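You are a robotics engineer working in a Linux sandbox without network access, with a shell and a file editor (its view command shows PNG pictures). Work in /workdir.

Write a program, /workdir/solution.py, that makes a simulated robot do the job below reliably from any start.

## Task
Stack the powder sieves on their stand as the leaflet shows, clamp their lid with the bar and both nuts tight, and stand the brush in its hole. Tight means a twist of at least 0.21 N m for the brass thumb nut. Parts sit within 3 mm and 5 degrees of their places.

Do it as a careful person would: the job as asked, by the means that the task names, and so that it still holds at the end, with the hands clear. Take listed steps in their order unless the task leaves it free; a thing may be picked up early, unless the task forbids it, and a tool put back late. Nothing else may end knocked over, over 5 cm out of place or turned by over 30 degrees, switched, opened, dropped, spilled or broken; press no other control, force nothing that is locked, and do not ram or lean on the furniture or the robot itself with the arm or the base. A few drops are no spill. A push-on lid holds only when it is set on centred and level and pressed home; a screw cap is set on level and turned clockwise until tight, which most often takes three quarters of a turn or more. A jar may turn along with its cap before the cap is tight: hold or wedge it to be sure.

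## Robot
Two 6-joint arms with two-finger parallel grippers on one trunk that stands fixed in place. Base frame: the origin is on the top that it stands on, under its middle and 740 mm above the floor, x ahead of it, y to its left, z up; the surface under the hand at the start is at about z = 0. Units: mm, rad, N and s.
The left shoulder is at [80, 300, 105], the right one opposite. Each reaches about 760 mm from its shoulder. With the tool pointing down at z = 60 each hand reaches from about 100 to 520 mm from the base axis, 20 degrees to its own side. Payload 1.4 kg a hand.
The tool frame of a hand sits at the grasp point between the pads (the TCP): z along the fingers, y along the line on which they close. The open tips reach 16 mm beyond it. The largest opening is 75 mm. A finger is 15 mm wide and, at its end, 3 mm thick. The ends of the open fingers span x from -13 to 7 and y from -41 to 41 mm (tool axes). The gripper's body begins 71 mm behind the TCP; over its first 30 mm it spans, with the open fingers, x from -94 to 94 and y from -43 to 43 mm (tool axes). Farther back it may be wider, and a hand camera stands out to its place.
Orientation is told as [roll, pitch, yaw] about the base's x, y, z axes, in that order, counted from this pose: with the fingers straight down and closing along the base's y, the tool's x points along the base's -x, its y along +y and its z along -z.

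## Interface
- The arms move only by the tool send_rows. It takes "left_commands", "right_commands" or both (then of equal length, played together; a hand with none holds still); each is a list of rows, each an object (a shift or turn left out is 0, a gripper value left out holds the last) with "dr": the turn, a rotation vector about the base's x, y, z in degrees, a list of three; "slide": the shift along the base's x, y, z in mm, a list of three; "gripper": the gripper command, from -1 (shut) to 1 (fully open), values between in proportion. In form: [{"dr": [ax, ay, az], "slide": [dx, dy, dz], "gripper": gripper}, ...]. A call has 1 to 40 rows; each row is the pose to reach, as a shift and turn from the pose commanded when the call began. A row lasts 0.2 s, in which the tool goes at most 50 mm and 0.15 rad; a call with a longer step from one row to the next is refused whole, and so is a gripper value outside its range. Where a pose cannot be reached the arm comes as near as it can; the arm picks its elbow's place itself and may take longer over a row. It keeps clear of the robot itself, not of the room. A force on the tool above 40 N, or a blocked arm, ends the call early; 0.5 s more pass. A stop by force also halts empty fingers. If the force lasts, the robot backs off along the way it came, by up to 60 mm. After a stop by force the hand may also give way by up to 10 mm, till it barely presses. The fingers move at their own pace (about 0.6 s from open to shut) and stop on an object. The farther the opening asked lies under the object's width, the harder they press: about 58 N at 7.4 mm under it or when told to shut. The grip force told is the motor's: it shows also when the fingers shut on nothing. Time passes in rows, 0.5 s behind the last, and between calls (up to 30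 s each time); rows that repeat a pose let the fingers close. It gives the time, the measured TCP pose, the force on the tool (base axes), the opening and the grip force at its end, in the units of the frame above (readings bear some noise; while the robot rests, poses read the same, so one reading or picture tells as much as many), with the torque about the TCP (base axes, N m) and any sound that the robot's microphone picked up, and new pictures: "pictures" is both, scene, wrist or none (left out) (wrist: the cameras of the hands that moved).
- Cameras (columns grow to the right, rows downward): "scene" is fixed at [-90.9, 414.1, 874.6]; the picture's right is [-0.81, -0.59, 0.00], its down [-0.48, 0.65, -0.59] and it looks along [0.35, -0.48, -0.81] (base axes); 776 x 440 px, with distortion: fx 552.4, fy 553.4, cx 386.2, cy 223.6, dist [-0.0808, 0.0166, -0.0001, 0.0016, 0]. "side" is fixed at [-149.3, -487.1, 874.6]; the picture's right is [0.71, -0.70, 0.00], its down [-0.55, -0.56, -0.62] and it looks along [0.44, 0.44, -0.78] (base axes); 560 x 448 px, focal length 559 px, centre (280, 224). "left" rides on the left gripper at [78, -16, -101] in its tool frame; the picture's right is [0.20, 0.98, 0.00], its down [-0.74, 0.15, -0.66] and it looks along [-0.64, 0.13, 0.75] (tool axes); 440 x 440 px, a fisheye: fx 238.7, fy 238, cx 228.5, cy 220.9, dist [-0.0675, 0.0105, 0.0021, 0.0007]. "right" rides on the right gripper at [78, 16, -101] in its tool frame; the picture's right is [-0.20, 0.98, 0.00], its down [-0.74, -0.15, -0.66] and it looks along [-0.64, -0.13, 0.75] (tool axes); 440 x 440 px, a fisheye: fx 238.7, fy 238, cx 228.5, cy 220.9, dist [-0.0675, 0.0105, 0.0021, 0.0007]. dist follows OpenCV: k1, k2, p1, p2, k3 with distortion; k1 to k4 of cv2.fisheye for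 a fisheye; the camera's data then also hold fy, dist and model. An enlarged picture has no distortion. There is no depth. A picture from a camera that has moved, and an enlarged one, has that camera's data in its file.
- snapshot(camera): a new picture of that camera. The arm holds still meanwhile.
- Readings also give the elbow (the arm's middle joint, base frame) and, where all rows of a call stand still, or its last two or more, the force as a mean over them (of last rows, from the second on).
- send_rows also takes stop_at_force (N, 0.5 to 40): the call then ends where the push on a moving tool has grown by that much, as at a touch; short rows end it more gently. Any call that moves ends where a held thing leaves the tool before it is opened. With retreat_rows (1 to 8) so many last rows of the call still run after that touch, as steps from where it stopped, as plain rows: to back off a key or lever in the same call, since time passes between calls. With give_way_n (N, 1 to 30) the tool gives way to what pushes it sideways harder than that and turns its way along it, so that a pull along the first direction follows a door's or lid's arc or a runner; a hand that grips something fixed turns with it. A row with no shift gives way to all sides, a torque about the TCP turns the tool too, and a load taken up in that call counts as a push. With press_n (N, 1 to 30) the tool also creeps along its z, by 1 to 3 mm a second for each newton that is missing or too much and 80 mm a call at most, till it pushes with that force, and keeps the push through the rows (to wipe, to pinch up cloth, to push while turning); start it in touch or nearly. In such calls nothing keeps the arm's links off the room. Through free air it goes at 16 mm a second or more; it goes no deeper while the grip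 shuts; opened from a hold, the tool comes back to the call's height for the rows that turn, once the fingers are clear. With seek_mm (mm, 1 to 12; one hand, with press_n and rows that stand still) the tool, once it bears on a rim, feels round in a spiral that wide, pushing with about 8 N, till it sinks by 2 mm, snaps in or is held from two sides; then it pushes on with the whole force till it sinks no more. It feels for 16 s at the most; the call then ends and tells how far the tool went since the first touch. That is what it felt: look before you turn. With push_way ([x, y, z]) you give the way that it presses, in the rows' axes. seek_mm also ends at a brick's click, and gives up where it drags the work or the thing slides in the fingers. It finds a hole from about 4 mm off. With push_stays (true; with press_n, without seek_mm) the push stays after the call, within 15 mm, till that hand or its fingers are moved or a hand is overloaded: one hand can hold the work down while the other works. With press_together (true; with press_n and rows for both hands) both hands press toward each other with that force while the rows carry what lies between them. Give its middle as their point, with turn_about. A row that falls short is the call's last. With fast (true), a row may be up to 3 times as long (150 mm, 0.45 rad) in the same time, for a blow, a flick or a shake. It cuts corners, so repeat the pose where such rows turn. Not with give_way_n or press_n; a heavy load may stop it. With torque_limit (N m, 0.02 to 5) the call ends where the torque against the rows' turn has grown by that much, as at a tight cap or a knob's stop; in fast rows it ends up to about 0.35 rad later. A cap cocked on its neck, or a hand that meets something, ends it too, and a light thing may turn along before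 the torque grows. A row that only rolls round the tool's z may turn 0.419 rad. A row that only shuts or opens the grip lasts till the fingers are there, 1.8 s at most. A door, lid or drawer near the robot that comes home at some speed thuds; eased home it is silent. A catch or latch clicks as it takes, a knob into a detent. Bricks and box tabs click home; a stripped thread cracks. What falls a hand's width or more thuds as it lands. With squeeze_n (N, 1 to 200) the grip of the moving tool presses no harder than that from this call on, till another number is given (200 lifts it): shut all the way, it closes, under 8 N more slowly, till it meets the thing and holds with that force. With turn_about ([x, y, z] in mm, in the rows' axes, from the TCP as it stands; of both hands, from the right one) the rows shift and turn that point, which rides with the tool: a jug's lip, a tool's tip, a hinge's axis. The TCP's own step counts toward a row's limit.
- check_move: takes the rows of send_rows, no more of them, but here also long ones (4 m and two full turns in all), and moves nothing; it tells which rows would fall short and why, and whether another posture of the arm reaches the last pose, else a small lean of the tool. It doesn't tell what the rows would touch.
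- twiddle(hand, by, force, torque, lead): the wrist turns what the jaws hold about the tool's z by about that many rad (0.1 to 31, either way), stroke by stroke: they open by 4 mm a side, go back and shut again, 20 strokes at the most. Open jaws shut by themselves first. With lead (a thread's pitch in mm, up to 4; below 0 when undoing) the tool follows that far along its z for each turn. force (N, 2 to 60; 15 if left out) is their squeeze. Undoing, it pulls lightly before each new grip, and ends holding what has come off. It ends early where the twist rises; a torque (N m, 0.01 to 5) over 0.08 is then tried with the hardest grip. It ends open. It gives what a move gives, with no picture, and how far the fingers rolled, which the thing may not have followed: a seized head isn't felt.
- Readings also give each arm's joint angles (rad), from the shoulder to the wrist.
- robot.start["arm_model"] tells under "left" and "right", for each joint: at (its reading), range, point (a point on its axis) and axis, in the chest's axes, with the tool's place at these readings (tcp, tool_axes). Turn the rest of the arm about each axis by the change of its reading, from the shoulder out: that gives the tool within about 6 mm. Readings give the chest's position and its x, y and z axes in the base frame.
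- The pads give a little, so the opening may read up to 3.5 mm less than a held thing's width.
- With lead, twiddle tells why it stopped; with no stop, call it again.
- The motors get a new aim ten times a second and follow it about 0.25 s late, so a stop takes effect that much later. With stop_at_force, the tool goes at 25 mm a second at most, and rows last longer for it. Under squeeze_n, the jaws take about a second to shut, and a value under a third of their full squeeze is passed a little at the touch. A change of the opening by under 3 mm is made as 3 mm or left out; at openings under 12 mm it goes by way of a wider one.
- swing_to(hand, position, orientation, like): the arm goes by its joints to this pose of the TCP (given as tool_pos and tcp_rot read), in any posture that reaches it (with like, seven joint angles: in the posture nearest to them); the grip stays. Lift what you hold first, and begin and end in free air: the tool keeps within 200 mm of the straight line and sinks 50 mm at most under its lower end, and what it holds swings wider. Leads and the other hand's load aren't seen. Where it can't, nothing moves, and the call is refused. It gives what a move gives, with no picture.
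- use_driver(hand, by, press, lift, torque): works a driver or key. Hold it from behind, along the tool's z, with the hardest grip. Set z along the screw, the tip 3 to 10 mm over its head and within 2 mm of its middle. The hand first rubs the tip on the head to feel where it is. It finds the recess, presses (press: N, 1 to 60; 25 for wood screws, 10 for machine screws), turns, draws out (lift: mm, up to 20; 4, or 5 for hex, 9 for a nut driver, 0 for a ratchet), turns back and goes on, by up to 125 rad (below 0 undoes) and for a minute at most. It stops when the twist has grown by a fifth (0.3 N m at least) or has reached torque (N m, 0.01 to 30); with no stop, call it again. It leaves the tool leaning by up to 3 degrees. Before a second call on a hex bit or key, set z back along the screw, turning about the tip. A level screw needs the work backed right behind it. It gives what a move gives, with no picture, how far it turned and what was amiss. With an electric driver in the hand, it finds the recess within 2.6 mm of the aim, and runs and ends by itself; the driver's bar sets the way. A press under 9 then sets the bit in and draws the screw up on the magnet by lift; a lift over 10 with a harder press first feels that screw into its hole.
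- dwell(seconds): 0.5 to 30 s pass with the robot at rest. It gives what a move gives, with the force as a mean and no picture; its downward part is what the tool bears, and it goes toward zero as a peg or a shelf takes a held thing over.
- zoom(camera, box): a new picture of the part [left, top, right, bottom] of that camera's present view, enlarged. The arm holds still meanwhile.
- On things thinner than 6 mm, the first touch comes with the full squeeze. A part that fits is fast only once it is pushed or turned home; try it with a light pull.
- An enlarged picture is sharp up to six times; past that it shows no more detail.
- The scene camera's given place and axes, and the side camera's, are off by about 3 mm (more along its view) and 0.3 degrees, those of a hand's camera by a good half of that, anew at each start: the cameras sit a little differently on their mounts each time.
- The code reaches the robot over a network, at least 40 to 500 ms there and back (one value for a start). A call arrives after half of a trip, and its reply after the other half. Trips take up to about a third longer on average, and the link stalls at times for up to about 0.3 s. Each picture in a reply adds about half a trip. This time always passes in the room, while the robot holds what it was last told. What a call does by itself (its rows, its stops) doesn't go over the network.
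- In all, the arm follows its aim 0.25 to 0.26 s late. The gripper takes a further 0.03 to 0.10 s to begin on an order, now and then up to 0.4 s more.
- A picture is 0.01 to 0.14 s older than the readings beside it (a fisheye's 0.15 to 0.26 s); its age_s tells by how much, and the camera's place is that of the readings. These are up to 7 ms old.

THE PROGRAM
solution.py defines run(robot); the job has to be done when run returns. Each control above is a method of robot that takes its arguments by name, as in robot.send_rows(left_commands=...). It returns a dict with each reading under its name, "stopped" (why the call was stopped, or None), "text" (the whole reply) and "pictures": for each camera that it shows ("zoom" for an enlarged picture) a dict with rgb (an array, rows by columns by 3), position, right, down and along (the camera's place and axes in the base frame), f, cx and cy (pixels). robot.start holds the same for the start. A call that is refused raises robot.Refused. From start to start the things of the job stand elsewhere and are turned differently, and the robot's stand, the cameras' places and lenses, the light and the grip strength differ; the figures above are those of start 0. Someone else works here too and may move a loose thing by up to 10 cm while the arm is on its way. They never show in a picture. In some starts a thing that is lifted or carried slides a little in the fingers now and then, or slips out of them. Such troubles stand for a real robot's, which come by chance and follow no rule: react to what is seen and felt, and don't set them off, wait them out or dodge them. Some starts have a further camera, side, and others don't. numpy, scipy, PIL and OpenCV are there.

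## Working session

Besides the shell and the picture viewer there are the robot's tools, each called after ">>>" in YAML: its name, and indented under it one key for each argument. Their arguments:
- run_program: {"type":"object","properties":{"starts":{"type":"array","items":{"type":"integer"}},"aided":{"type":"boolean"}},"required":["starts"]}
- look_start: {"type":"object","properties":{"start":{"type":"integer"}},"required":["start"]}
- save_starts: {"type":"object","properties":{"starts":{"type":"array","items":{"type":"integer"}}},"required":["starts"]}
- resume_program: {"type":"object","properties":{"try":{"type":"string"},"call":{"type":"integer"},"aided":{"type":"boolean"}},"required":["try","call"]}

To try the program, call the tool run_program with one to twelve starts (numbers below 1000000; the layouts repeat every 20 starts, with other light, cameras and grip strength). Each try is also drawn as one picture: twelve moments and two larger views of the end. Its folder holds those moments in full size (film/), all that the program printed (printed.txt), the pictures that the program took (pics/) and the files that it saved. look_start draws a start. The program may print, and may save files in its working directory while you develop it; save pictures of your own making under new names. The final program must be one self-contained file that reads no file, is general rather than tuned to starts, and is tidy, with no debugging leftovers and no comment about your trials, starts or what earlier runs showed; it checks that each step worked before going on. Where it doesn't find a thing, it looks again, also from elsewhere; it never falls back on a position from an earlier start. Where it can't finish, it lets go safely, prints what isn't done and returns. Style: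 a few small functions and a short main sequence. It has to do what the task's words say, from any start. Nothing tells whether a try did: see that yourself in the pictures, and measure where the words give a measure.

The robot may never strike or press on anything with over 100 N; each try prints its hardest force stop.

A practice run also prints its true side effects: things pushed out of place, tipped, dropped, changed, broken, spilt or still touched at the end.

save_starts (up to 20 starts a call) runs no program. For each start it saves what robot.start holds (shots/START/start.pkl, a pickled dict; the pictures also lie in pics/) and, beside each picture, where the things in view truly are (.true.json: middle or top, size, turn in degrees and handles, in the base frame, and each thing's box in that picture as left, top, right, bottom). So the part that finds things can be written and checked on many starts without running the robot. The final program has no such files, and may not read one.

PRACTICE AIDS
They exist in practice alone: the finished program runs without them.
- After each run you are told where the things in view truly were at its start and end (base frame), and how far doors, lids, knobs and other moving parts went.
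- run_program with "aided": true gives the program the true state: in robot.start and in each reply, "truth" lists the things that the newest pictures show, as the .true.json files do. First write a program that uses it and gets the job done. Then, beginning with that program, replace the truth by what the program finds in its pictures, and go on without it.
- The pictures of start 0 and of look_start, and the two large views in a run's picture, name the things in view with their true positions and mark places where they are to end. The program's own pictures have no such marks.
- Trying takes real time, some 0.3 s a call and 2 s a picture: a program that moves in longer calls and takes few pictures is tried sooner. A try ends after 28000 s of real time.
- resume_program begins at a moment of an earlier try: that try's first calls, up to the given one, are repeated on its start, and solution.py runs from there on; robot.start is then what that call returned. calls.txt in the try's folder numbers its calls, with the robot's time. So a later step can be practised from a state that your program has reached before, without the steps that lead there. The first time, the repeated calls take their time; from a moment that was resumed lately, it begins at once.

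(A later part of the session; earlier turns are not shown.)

>>> run_program:
  starts: [0,1,2,3,5,6,7,8,9,10]
  aided: true

```text
start 0: the program ran to its end; ended at 912 s after 532 calls; force stops 0; side effects: none; picture: runs/036_start0/film.png
truly, at the start (base frame, mm): steel sieve pan middle [130.0, -150.0, 22.0], turned -162.0 degrees; white powder sieve middle [229.0, 100.0, 25.0], turned 172.0 degrees; blue powder sieve middle [278.0, -379.0, 25.0], turned 90.0 degrees; yellow powder sieve middle [287.0, 192.0, 25.0], turned -170.0 degrees; green powder sieve middle [339.0, -176.0, 25.0], turned -152.0 degrees; red powder sieve middle [100.0, 101.0, 13.0], turned -30.0 degrees; black powder sieve middle [374.0, -82.0, 25.0], turned -14.0 degrees; sieve lid middle [194.0, -250.0, 25.0], turned -158.0 degrees; clamp bar middle [370.0, 120.0, 28.0], turned -90.0 degrees; sieve brush middle [370.0, -358.0, 61.0], turned -90.0 degrees; brass thumb nut middle [311.0, 68.0, 20.0], turned -143.0 degrees; brass thumb nut middle [439.0, -150.0, 20.0], turned -116.0 degrees; cream work board middle [300.0, -90.0, 17.0], turned -90.0 degrees; sieve stand middle [230.0, -90.0, 117.0], turned -90.0 degrees; leaflet middle [575.0, -21.0, 133.0], turned -91.0 degrees; folded grey t-shirt middle [347.0, 683.0, 31.0], turned 1.0 degrees
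truly, at the end (base frame, mm): steel sieve pan middle [129.0, -150.0, 21.0], turned -162.0 degrees; white powder sieve middle [229.0, 100.0, 25.0], turned 172.0 degrees; blue powder sieve middle [280.0, -380.0, 25.0], turned 89.0 degrees; yellow powder sieve middle [287.0, 192.0, 25.0], turned -170.0 degrees; green powder sieve middle [339.0, -176.0, 25.0], turned -152.0 degrees; red powder sieve middle [100.0, 101.0, 13.0], turned -30.0 degrees; black powder sieve middle [396.0, -42.0, 25.0], turned -144.0 degrees; sieve lid middle [332.0, 40.0, 25.0], turned -168.0 degrees; clamp bar middle [375.0, 128.0, 28.0], turned -89.0 degrees; sieve brush middle [207.0, -162.0, 67.0], turned -3.0 degrees; brass thumb nut middle [307.0, -237.0, 25.0], turned 87.0 degrees; brass thumb nut middle [439.0, -150.0, 20.0], turned -116.0 degrees; sieve stand middle [230.0, -90.0, 117.0], turned -90.0 degrees; cream work board middle [300.0, -90.0, 17.0], turned -90.0 degrees; folded grey t-shirt middle [347.0, 683.0, 31.0], turned 1.0 degrees; divider middle [265.0, -700.0, 34.0], turned 0.0 degrees
brush: a part is not where it was expected
brush: it cannot be taken where it lies

start 1: the program ran to its end; ended at 748 s after 409 calls; force stops 0; side effects: none; picture: runs/036_start1/film.png
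truly, at the start (base frame, mm): steel sieve pan middle [164.0, -121.0, 16.0], turned -26.0 degrees; white powder sieve middle [243.0, 194.0, 25.0], turned -38.0 degrees; blue powder sieve middle [340.0, -350.0, 25.0], turned -90.0 degrees; yellow powder sieve middle [325.0, 144.0, 25.0], turned -177.0 degrees; green powder sieve middle [355.0, -247.0, 25.0], turned 95.0 degrees; red powder sieve middle [151.0, 83.0, 13.0], turned 30.0 degrees; black powder sieve middle [388.0, -40.0, 25.0], turned 0.0 degrees; sieve lid middle [155.0, -215.0, 13.0], turned -130.0 degrees; clamp bar middle [420.0, 120.0, 28.0], turned -90.0 degrees; sieve brush middle [420.0, -358.0, 61.0], turned -90.0 degrees; brass thumb nut middle [412.0, -140.0, 20.0], turned -149.0 degrees; brass thumb nut middle [420.0, -295.0, 20.0], turned -90.0 degrees; cream work board middle [350.0, -90.0, 17.0], turned -90.0 degrees; sieve stand middle [280.0, -90.0, 117.0], turned -90.0 degrees; leaflet middle [622.0, -90.0, 133.0], turned -90.0 degrees; folded grey t-shirt middle [397.0, 683.0, 31.0], turned 1.0 degrees
truly, at the end (base frame, mm): steel sieve pan middle [164.0, -121.0, 16.0], turned -26.0 degrees; white powder sieve middle [243.0, 195.0, 25.0], turned -37.0 degrees; blue powder sieve middle [340.0, -350.0, 25.0], turned -90.0 degrees; yellow powder sieve middle [325.0, 144.0, 25.0], turned -177.0 degrees; green powder sieve middle [334.0, 89.0, 25.0], turned -145.0 degrees; red powder sieve middle [151.0, 83.0, 13.0], turned 30.0 degrees; black powder sieve middle [388.0, -40.0, 25.0], turned 0.0 degrees; sieve lid middle [85.0, -163.0, 13.0], turned -131.0 degrees; clamp bar middle [420.0, 120.0, 28.0], turned -90.0 degrees; sieve brush middle [258.0, -162.0, 67.0], turned 19.0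 degrees; brass thumb nut middle [219.0, 55.0, 20.0], turned -77.0 degrees; brass thumb nut middle [420.0, -295.0, 20.0], turned -90.0 degrees; sieve stand middle [280.0, -90.0, 117.0], turned -90.0 degrees; cream work board middle [350.0, -90.0, 17.0], turned -90.0 degrees; folded grey t-shirt middle [397.0, 683.0, 31.0], turned 1.0 degrees; divider middle [315.0, -700.0, 34.0], turned 0.0 degrees
FAILED lid Trouble('a part is not where it was expected')

start 2: the program ran to its end; ended at 1155 s after 613 calls; force stops 1, the hardest at 52 N; side effects: none; picture: runs/036_start2/film.png
truly, at the start (base frame, mm): steel sieve pan middle [208.0, -171.0, 25.0], turned 29.0 degrees; white powder sieve middle [155.0, 148.0, 13.0], turned 101.0 degrees; blue powder sieve middle [335.0, -288.0, 25.0], turned -66.0 degrees; yellow powder sieve middle [361.0, 337.0, 21.0], turned -82.0 degrees; green powder sieve middle [340.0, -160.0, 25.0], turned -90.0 degrees; red powder sieve middle [230.0, 269.0, 25.0], turned 81.0 degrees; black powder sieve middle [441.0, 20.0, 25.0], turned 86.0 degrees; sieve lid middle [181.0, -320.0, 20.0], turned -70.0 degrees; clamp bar middle [420.0, 220.0, 28.0], turned -90.0 degrees; sieve brush middle [420.0, -258.0, 61.0], turned -90.0 degrees; brass thumb nut middle [402.0, -124.0, 20.0], turned 89.0 degrees; brass thumb nut middle [493.0, -53.0, 20.0], turned -63.0 degrees; cream work board middle [350.0, 10.0, 17.0], turned -90.0 degrees; sieve stand middle [280.0, 10.0, 117.0], turned -90.0 degrees; divider middle [315.0, -600.0, 34.0], turned 0.0 degrees; slotted block middle [315.0, -600.0, 10.0], turned 0.0 degrees
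truly, at the end (base frame, mm): steel sieve pan middle [208.0, -171.0, 25.0], turned 29.0 degrees; white powder sieve middle [155.0, 148.0, 13.0], turned 101.0 degrees; blue powder sieve middle [335.0, -288.0, 25.0], turned -66.0 degrees; yellow powder sieve middle [361.0, 337.0, 21.0], turned -82.0 degrees; green powder sieve middle [340.0, -162.0, 25.0], turned -90.0 degrees; red powder sieve middle [230.0, 269.0, 25.0], turned 81.0 degrees; black powder sieve middle [438.0, 37.0, 25.0], turned 97.0 degrees; sieve lid middle [396.0, -18.0, 25.0], turned 178.0 degrees; clamp bar middle [420.0, 220.0, 28.0], turned -90.0 degrees; sieve brush middle [443.0, -183.0, 19.0], turned -167.0 degrees; brass thumb nut middle [402.0, -124.0, 20.0], turned 89.0 degrees; brass thumb nut middle [349.0, -113.0, 20.0], turned 33.0 degrees; divider middle [315.0, -600.0, 34.0], turned 0.0 degrees; slotted block middle [315.0, -600.0, 10.0], turned 0.0 degrees; sieve stand middle [280.0, 10.0, 117.0], turned -90.0 degrees
FAILED white Trouble("stopped in row 4 (left hand): the force on the tool passed its limit at 52 N (the readings are from after the stop) (hand on the robot's body); the commanded pose is now the measured one")
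brush: it cannot be taken where it lies
brush: it cannot be taken where it lies
brush: it cannot be taken where it lies
FAILED brush KeyError()

start 3: the program ran to its end; ended at 473 s after 321 calls; force stops 1, the hardest at 40 N; side effects: none; picture: runs/036_start3/film.png
truly, at the start (base frame, mm): steel sieve pan middle [156.0, -41.0, 13.0], turned 163.0 degrees; white powder sieve middle [295.0, 137.0, 25.0], turned -133.0 degrees; blue powder sieve middle [481.0, -315.0, 25.0], turned -155.0 degrees; yellow powder sieve middle [338.0, 268.0, 25.0], turned -168.0 degrees; green powder sieve middle [318.0, -195.0, 25.0], turned -109.0 degrees; red powder sieve middle [203.0, 267.0, 25.0], turned 48.0 degrees; black powder sieve middle [456.0, 43.0, 25.0], turned -159.0 degrees; sieve lid middle [158.0, -250.0, 13.0], turned -100.0 degrees; clamp bar middle [420.0, 170.0, 28.0], turned -90.0 degrees; sieve brush middle [420.0, -308.0, 61.0], turned -90.0 degrees; brass thumb nut middle [425.0, -77.0, 20.0], turned 149.0 degrees; brass thumb nut middle [452.0, -187.0, 20.0], turned 49.0 degrees; cream work board middle [350.0, -40.0, 17.0], turned -90.0 degrees; sieve stand middle [280.0, -40.0, 117.0], turned -90.0 degrees; leaflet middle [629.0, -40.0, 133.0], turned -89.0 degrees; divider middle [315.0, -650.0, 34.0], turned 0.0 degrees
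truly, at the end (base frame, mm): steel sieve pan middle [156.0, -41.0, 13.0], turned 163.0 degrees; white powder sieve middle [295.0, 137.0, 25.0], turned -133.0 degrees; blue powder sieve middle [481.0, -313.0, 25.0], turned -153.0 degrees; yellow powder sieve middle [338.0, 268.0, 25.0], turned -167.0 degrees; green powder sieve middle [318.0, -195.0, 25.0], turned -109.0 degrees; red powder sieve middle [203.0, 267.0, 25.0], turned 48.0 degrees; black powder sieve middle [456.0, 43.0, 25.0], turned -159.0 degrees; sieve lid middle [453.0, -138.0, 30.0], turned -73.0 degrees; clamp bar middle [420.0, 170.0, 28.0], turned -90.0 degrees; sieve brush middle [258.0, -113.0, 67.0], turned -19.0 degrees; brass thumb nut middle [493.0, -138.0, 20.0], turned 176.0 degrees; brass thumb nut middle [452.0, -187.0, 20.0], turned 49.0 degrees; divider middle [315.0, -650.0, 34.0], turned 0.0 degrees; slotted block middle [315.0, -650.0, 10.0], turned 0.0 degrees; sieve stand middle [280.0, -40.0, 117.0], turned -90.0 degrees; cream work board middle [350.0, -40.0, 17.0], turned -90.0 degrees
FAILED blue Trouble('stopped in row 1 (right hand): the force on the tool passed its limit at 40 N (the readings are from after the stop); the commanded pose is now the measured one')

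start 5: the program ran to its end; ended at 1205 s after 658 calls; force stops 1, the hardest at 40 N; side effects: none; picture: runs/036_start5/film.png
truly, at the start (base frame, mm): steel sieve pan middle [157.0, -216.0, 13.0], turned 166.0 degrees; white powder sieve middle [284.0, 269.0, 25.0], turned -169.0 degrees; blue powder sieve middle [362.0, -215.0, 25.0], turned 106.0 degrees; yellow powder sieve middle [328.0, 354.0, 25.0], turned -25.0 degrees; green powder sieve middle [340.0, -110.0, 25.0], turned -90.0 degrees; red powder sieve middle [162.0, 304.0, 13.0], turned -97.0 degrees; black powder sieve middle [449.0, 74.0, 25.0], turned -158.0 degrees; sieve lid middle [230.0, -111.0, 25.0], turned -29.0 degrees; clamp bar middle [420.0, 270.0, 28.0], turned -90.0 degrees; sieve brush middle [420.0, -208.0, 61.0], turned -90.0 degrees; brass thumb nut middle [392.0, -36.0, 20.0], turned 117.0 degrees; brass thumb nut middle [470.0, -60.0, 20.0], turned 153.0 degrees; cream work board middle [350.0, 60.0, 17.0], turned -90.0 degrees; sieve stand middle [280.0, 60.0, 117.0], turned -90.0 degrees; divider middle [315.0, -550.0, 34.0], turned 0.0 degrees; slotted block middle [315.0, -550.0, 10.0], turned 0.0 degrees
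truly, at the end (base frame, mm): steel sieve pan middle [157.0, -216.0, 13.0], turned 166.0 degrees; white powder sieve middle [284.0, 269.0, 25.0], turned -169.0 degrees; blue powder sieve middle [362.0, -215.0, 25.0], turned 106.0 degrees; yellow powder sieve middle [245.0, -226.0, 25.0], turned 103.0 degrees; green powder sieve middle [340.0, -110.0, 25.0], turned -90.0 degrees; red powder sieve middle [162.0, 304.0, 13.0], turned -97.0 degrees; black powder sieve middle [449.0, 74.0, 25.0], turned -158.0 degrees; sieve lid middle [227.0, -114.0, 25.0], turned -43.0 degrees; clamp bar middle [420.0, 270.0, 28.0], turned -90.0 degrees; sieve brush middle [527.0, -131.0, 14.0], turned 28.0 degrees; brass thumb nut middle [392.0, -36.0, 20.0], turned 117.0 degrees; brass thumb nut middle [474.0, -57.0, 20.0], turned -61.0 degrees; sieve stand middle [280.0, 60.0, 117.0], turned -90.0 degrees; divider middle [315.0, -550.0, 34.0], turned 0.0 degrees; cream work board middle [350.0, 60.0, 17.0], turned -90.0 degrees; slotted block middle [315.0, -550.0, 10.0], turned 0.0 degrees
brush: it cannot be taken where it lies
brush: it cannot be taken where it lies
brush: it cannot be taken where it lies
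brush: the grip missed
brush: it cannot be taken where it lies
brush: stopped in row 1 (right hand): the force on the tool passed its limit at 40 N (the readings are from after the stop); the commanded pose is now the measured one
FAILED brush KeyError()

start 6: the program ran to its end; ended at 1036 s after 569 calls; force stops 1, the hardest at 43 N; side effects: none; picture: runs/036_start6/film.png
truly, at the start (base frame, mm): steel sieve pan middle [120.0, -136.0, 19.0], turned 88.0 degrees; white powder sieve middle [121.0, 108.0, 19.0], turned -101.0 degrees; blue powder sieve middle [377.0, -216.0, 21.0], turned -9.0 degrees; yellow powder sieve middle [299.0, 422.0, 25.0], turned -135.0 degrees; green powder sieve middle [412.0, 126.0, 25.0], turned 125.0 degrees; red powder sieve middle [160.0, 383.0, 25.0], turned 47.0 degrees; black powder sieve middle [284.0, 259.0, 25.0], turned -69.0 degrees; sieve lid middle [151.0, -33.0, 25.0], turned -20.0 degrees; clamp bar middle [370.0, 320.0, 28.0], turned -90.0 degrees; sieve brush middle [370.0, -158.0, 61.0], turned -90.0 degrees; brass thumb nut middle [342.0, 80.0, 20.0], turned 92.0 degrees; brass thumb nut middle [382.0, 13.0, 20.0], turned -172.0 degrees; cream work board middle [300.0, 110.0, 17.0], turned -90.0 degrees; leaflet middle [572.0, 110.0, 133.0], turned -90.0 degrees; divider middle [265.0, -500.0, 34.0], turned 0.0 degrees; sieve stand middle [230.0, 110.0, 117.0], turned -90.0 degrees
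truly, at the end (base frame, mm): steel sieve pan middle [120.0, -136.0, 19.0], turned 88.0 degrees; white powder sieve middle [121.0, 108.0, 19.0], turned -101.0 degrees; blue powder sieve middle [251.0, -74.0, 25.0], turned 12.0 degrees; yellow powder sieve middle [299.0, 422.0, 25.0], turned -135.0 degrees; green powder sieve middle [412.0, 126.0, 25.0], turned 125.0 degrees; red powder sieve middle [160.0, 383.0, 25.0], turned 47.0 degrees; black powder sieve middle [284.0, 259.0, 25.0], turned -69.0 degrees; sieve lid middle [317.0, 23.0, 25.0], turned 16.0 degrees; clamp bar middle [370.0, 320.0, 28.0], turned -90.0 degrees; sieve brush middle [208.0, 38.0, 67.0], turned -99.0 degrees; brass thumb nut middle [319.0, -60.0, 20.0], turned 23.0 degrees; brass thumb nut middle [382.0, 13.0, 20.0], turned -172.0 degrees; divider middle [265.0, -500.0, 34.0], turned 0.0 degrees; slotted block middle [265.0, -500.0, 10.0], turned 0.0 degrees; sieve stand middle [230.0, 110.0, 117.0], turned -90.0 degrees; cream work board middle [300.0, 110.0, 17.0], turned -90.0 degrees
brush: stopped in row 1 (right hand): the force on the tool passed its limit at 43 N (the readings are from after the stop); the commanded pose is now the measured one

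start 7: the program ran to its end; ended at 1305 s after 647 calls; force stops 4, the hardest at 43 N; side effects: none; picture: runs/036_start7/film.png
truly, at the start (base frame, mm): steel sieve pan middle [294.0, -338.0, 25.0], turned 0.0 degrees; white powder sieve middle [154.0, 149.0, 13.0], turned -31.0 degrees; blue powder sieve middle [440.0, -421.0, 20.0], turned 112.0 degrees; yellow powder sieve middle [336.0, 210.0, 25.0], turned 139.0 degrees; green powder sieve middle [340.0, -260.0, 25.0], turned -90.0 degrees; red powder sieve middle [244.0, 109.0, 25.0], turned 15.0 degrees; black powder sieve middle [426.0, -7.0, 25.0], turned -33.0 degrees; sieve lid middle [163.0, -299.0, 16.0], turned -50.0 degrees; clamp bar middle [420.0, 120.0, 28.0], turned -90.0 degrees; sieve brush middle [420.0, -358.0, 61.0], turned -90.0 degrees; brass thumb nut middle [468.0, -119.0, 20.0], turned -83.0 degrees; brass thumb nut middle [362.0, -178.0, 20.0], turned -109.0 degrees; cream work board middle [350.0, -90.0, 17.0], turned -90.0 degrees; sieve stand middle [280.0, -90.0, 117.0], turned -90.0 degrees; leaflet middle [634.0, -93.0, 133.0], turned -90.0 degrees; folded grey t-shirt middle [397.0, 683.0, 31.0], turned 1.0 degrees
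truly, at the end (base frame, mm): steel sieve pan middle [294.0, -338.0, 25.0], turned 0.0 degrees; white powder sieve middle [260.0, 34.0, 25.0], turned -117.0 degrees; blue powder sieve middle [440.0, -421.0, 20.0], turned 112.0 degrees; yellow powder sieve middle [336.0, 210.0, 25.0], turned 139.0 degrees; green powder sieve middle [340.0, -260.0, 25.0], turned -90.0 degrees; red powder sieve middle [244.0, 109.0, 25.0], turned 15.0 degrees; black powder sieve middle [426.0, -7.0, 25.0], turned -33.0 degrees; sieve lid middle [387.0, 133.0, 28.0], turned 3.0 degrees; clamp bar middle [435.0, 120.0, 28.0], turned -104.0 degrees; sieve brush middle [474.0, -255.0, 19.0], turned -18.0 degrees; brass thumb nut middle [378.0, -87.0, 20.0], turned -75.0 degrees; brass thumb nut middle [362.0, -178.0, 20.0], turned -109.0 degrees; sieve stand middle [280.0, -90.0, 117.0], turned -90.0 degrees; cream work board middle [350.0, -90.0, 17.0], turned -90.0 degrees; folded grey t-shirt middle [397.0, 683.0, 31.0], turned 1.0 degrees; leaflet middle [634.0, -93.0, 133.0], turned -90.0 degrees
brush: stopped in row 5 (right hand): the force on the tool passed its limit at 42 N (the readings are from after the stop); the commanded pose is now the measured one
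brush: stopped in row 1 (right hand): the force on the tool passed its limit at 40 N (the readings are from after the stop); the commanded pose is now the measured one
brush: stopped in row 5 (right hand): the force on the tool passed its limit at 43 N (the readings are from after the stop); the commanded pose is now the measured one
brush: stopped in row 4 (right hand): the force on the tool passed its limit at 43 N (the readings are from after the stop); the commanded pose is now the measured one
CRASH le "solution.py", line 1391, in command
    if G['clock']>G.get('limit',2800): raise SystemError('watchdog')
                                       ^^^^^^^^^^^^^^^^^^^^^^^^^^^^^
SystemError: watchdog

start 8: the program ran to its end; ended at 1313 s after 704 calls; force stops 0; side effects: none; picture: runs/036_start8/film.png
truly, at the start (base frame, mm): steel sieve pan middle [302.0, -86.0, 25.0], turned 70.0 degrees; white powder sieve middle [207.0, 384.0, 22.0], turned 158.0 degrees; blue powder sieve middle [341.0, -226.0, 25.0], turned -42.0 degrees; yellow powder sieve middle [317.0, 390.0, 20.0], turned -93.0 degrees; green powder sieve middle [453.0, 54.0, 25.0], turned 28.0 degrees; red powder sieve middle [166.0, 280.0, 19.0], turned -71.0 degrees; black powder sieve middle [340.0, 230.0, 25.0], turned -90.0 degrees; sieve lid middle [207.0, -208.0, 25.0], turned -15.0 degrees; clamp bar middle [420.0, 270.0, 28.0], turned -90.0 degrees; sieve brush middle [420.0, -208.0, 61.0], turned -90.0 degrees; brass thumb nut middle [428.0, 121.0, 20.0], turned 94.0 degrees; brass thumb nut middle [385.0, 15.0, 20.0], turned 98.0 degrees; cream work board middle [350.0, 60.0, 17.0], turned -90.0 degrees; sieve stand middle [280.0, 60.0, 117.0], turned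 -90.0 degrees; divider middle [315.0, -550.0, 34.0], turned 0.0 degrees; slotted block middle [315.0, -550.0, 10.0], turned 0.0 degrees
truly, at the end (base frame, mm): steel sieve pan middle [301.0, -87.0, 25.0], turned 67.0 degrees; white powder sieve middle [383.0, -98.0, 25.0], turned 157.0 degrees; blue powder sieve middle [339.0, -228.0, 25.0], turned -43.0 degrees; yellow powder sieve middle [317.0, 389.0, 20.0], turned -92.0 degrees; green powder sieve middle [452.0, 52.0, 25.0], turned 28.0 degrees; red powder sieve middle [166.0, 280.0, 19.0], turned -72.0 degrees; black powder sieve middle [340.0, 229.0, 25.0], turned -90.0 degrees; sieve lid middle [208.0, -153.0, 25.0], turned -84.0 degrees; clamp bar middle [416.0, 267.0, 28.0], turned -87.0 degrees; sieve brush middle [584.0, -535.0, 7.0], turned -122.0 degrees; brass thumb nut middle [472.0, -38.0, 20.0], turned 100.0 degrees; brass thumb nut middle [384.0, 13.0, 20.0], turned 97.0 degrees; sieve stand middle [279.0, 59.0, 117.0], turned -90.0 degrees; cream work board middle [349.0, 58.0, 17.0], turned -90.0 degrees; leaflet middle [628.0, 97.0, 133.0], turned -91.0 degrees
brush: a part is not where it was expected
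brush: a part is not where it was expected
brush: stopped in row 6 (right hand): the held thing left the tool; the commanded pose is now the measured one
brush: a part is not where it was expected
CRASH le "solution.py", line 1391, in command
    if G['clock']>G.get('limit',2800): raise SystemError('watchdog')
                                       ^^^^^^^^^^^^^^^^^^^^^^^^^^^^^
SystemError: watchdog

start 9: the program ran to its end; ended at 1044 s after 601 calls; force stops 0; side effects: none; picture: runs/036_start9/film.png
truly, at the start (base frame, mm): steel sieve pan middle [207.0, -146.0, 25.0], turned -7.0 degrees; white powder sieve middle [162.0, -25.0, 13.0], turned 172.0 degrees; blue powder sieve middle [495.0, -298.0, 25.0], turned 24.0 degrees; yellow powder sieve middle [330.0, 311.0, 25.0], turned -4.0 degrees; green powder sieve middle [345.0, -179.0, 25.0], turned 8.0 degrees; red powder sieve middle [196.0, 336.0, 21.0], turned 31.0 degrees; black powder sieve middle [437.0, 76.0, 25.0], turned 139.0 degrees; sieve lid middle [159.0, -256.0, 13.0], turned 154.0 degrees; clamp bar middle [420.0, 220.0, 28.0], turned -90.0 degrees; sieve brush middle [420.0, -258.0, 61.0], turned -90.0 degrees; brass thumb nut middle [399.0, -81.0, 20.0], turned -77.0 degrees; brass thumb nut middle [361.0, -12.0, 20.0], turned -127.0 degrees; cream work board middle [350.0, 10.0, 17.0], turned -90.0 degrees; sieve stand middle [280.0, 10.0, 117.0], turned -90.0 degrees; divider middle [315.0, -600.0, 34.0], turned 0.0 degrees; slotted block middle [315.0, -600.0, 10.0], turned 0.0 degrees
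truly, at the end (base frame, mm): steel sieve pan middle [207.0, -146.0, 25.0], turned -7.0 degrees; white powder sieve middle [162.0, -25.0, 13.0], turned 172.0 degrees; blue powder sieve middle [495.0, -298.0, 25.0], turned 24.0 degrees; yellow powder sieve middle [330.0, 311.0, 25.0], turned -4.0 degrees; green powder sieve middle [325.0, 251.0, 25.0], turned -152.0 degrees; red powder sieve middle [196.0, 336.0, 21.0], turned 31.0 degrees; black powder sieve middle [437.0, 76.0, 25.0], turned 139.0 degrees; sieve lid middle [286.0, -251.0, 25.0], turned -117.0 degrees; clamp bar middle [419.0, 225.0, 28.0], turned -90.0 degrees; sieve brush middle [258.0, -64.0, 67.0], turned 104.0 degrees; brass thumb nut middle [399.0, -81.0, 20.0], turned -77.0 degrees; brass thumb nut middle [403.0, -13.0, 20.0], turned 26.0 degrees; divider middle [315.0, -600.0, 34.0], turned 0.0 degrees; slotted block middle [315.0, -600.0, 10.0], turned 0.0 degrees; sieve stand middle [280.0, 10.0, 117.0], turned -90.0 degrees

start 10: the program ran to its end; ended at 1302 s after 545 calls; force stops 0; side effects: none; picture: runs/036_start10/film.png
truly, at the start (base frame, mm): steel sieve pan middle [175.0, -140.0, 20.0], turned 175.0 degrees; white powder sieve middle [283.0, 191.0, 25.0], turned -117.0 degrees; blue powder sieve middle [335.0, -313.0, 22.0], turned -126.0 degrees; yellow powder sieve middle [343.0, 341.0, 20.0], turned -49.0 degrees; green powder sieve middle [412.0, -31.0, 25.0], turned 69.0 degrees; red powder sieve middle [163.0, 96.0, 16.0], turned 141.0 degrees; black powder sieve middle [383.0, 59.0, 25.0], turned 115.0 degrees; sieve lid middle [273.0, -174.0, 25.0], turned -103.0 degrees; clamp bar middle [420.0, 220.0, 28.0], turned -90.0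 degrees; sieve brush middle [420.0, -258.0, 61.0], turned -90.0 degrees; brass thumb nut middle [492.0, -167.0, 20.0], turned 158.0 degrees; brass thumb nut middle [374.0, -156.0, 20.0], turned 123.0 degrees; cream work board middle [350.0, 10.0, 17.0], turned -90.0 degrees; sieve stand middle [280.0, 10.0, 117.0], turned -90.0 degrees; divider middle [315.0, -600.0, 34.0], turned 0.0 degrees; slotted block middle [315.0, -600.0, 10.0], turned 0.0 degrees
truly, at the end (base frame, mm): steel sieve pan middle [175.0, -140.0, 20.0], turned 175.0 degrees; white powder sieve middle [283.0, 191.0, 25.0], turned -117.0 degrees; blue powder sieve middle [335.0, -314.0, 22.0], turned -126.0 degrees; yellow powder sieve middle [343.0, 342.0, 20.0], turned -49.0 degrees; green powder sieve middle [412.0, -31.0, 25.0], turned 69.0 degrees; red powder sieve middle [397.0, -225.0, 36.0], turned -79.0 degrees; black powder sieve middle [383.0, 59.0, 25.0], turned 115.0 degrees; sieve lid middle [273.0, -174.0, 25.0], turned -103.0 degrees; clamp bar middle [423.0, 220.0, 28.0], turned -85.0 degrees; sieve brush middle [420.0, -258.0, 61.0], turned -90.0 degrees; brass thumb nut middle [392.0, 163.0, 20.0], turned 59.0 degrees; brass thumb nut middle [374.0, -156.0, 20.0], turned 123.0 degrees; divider middle [315.0, -600.0, 34.0], turned 0.0 degrees; slotted block middle [315.0, -600.0, 10.0], turned 0.0 degrees; sieve stand middle [280.0, 10.0, 117.0], turned -90.0 degrees; cream work board middle [350.0, 10.0, 17.0], turned -90.0 degrees
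red: not found: red
CRASH le "solution.py", line 1391, in command
    if G['clock']>G.get('limit',2800): raise SystemError('watchdog')
                                       ^^^^^^^^^^^^^^^^^^^^^^^^^^^^^
SystemError: watchdog
```

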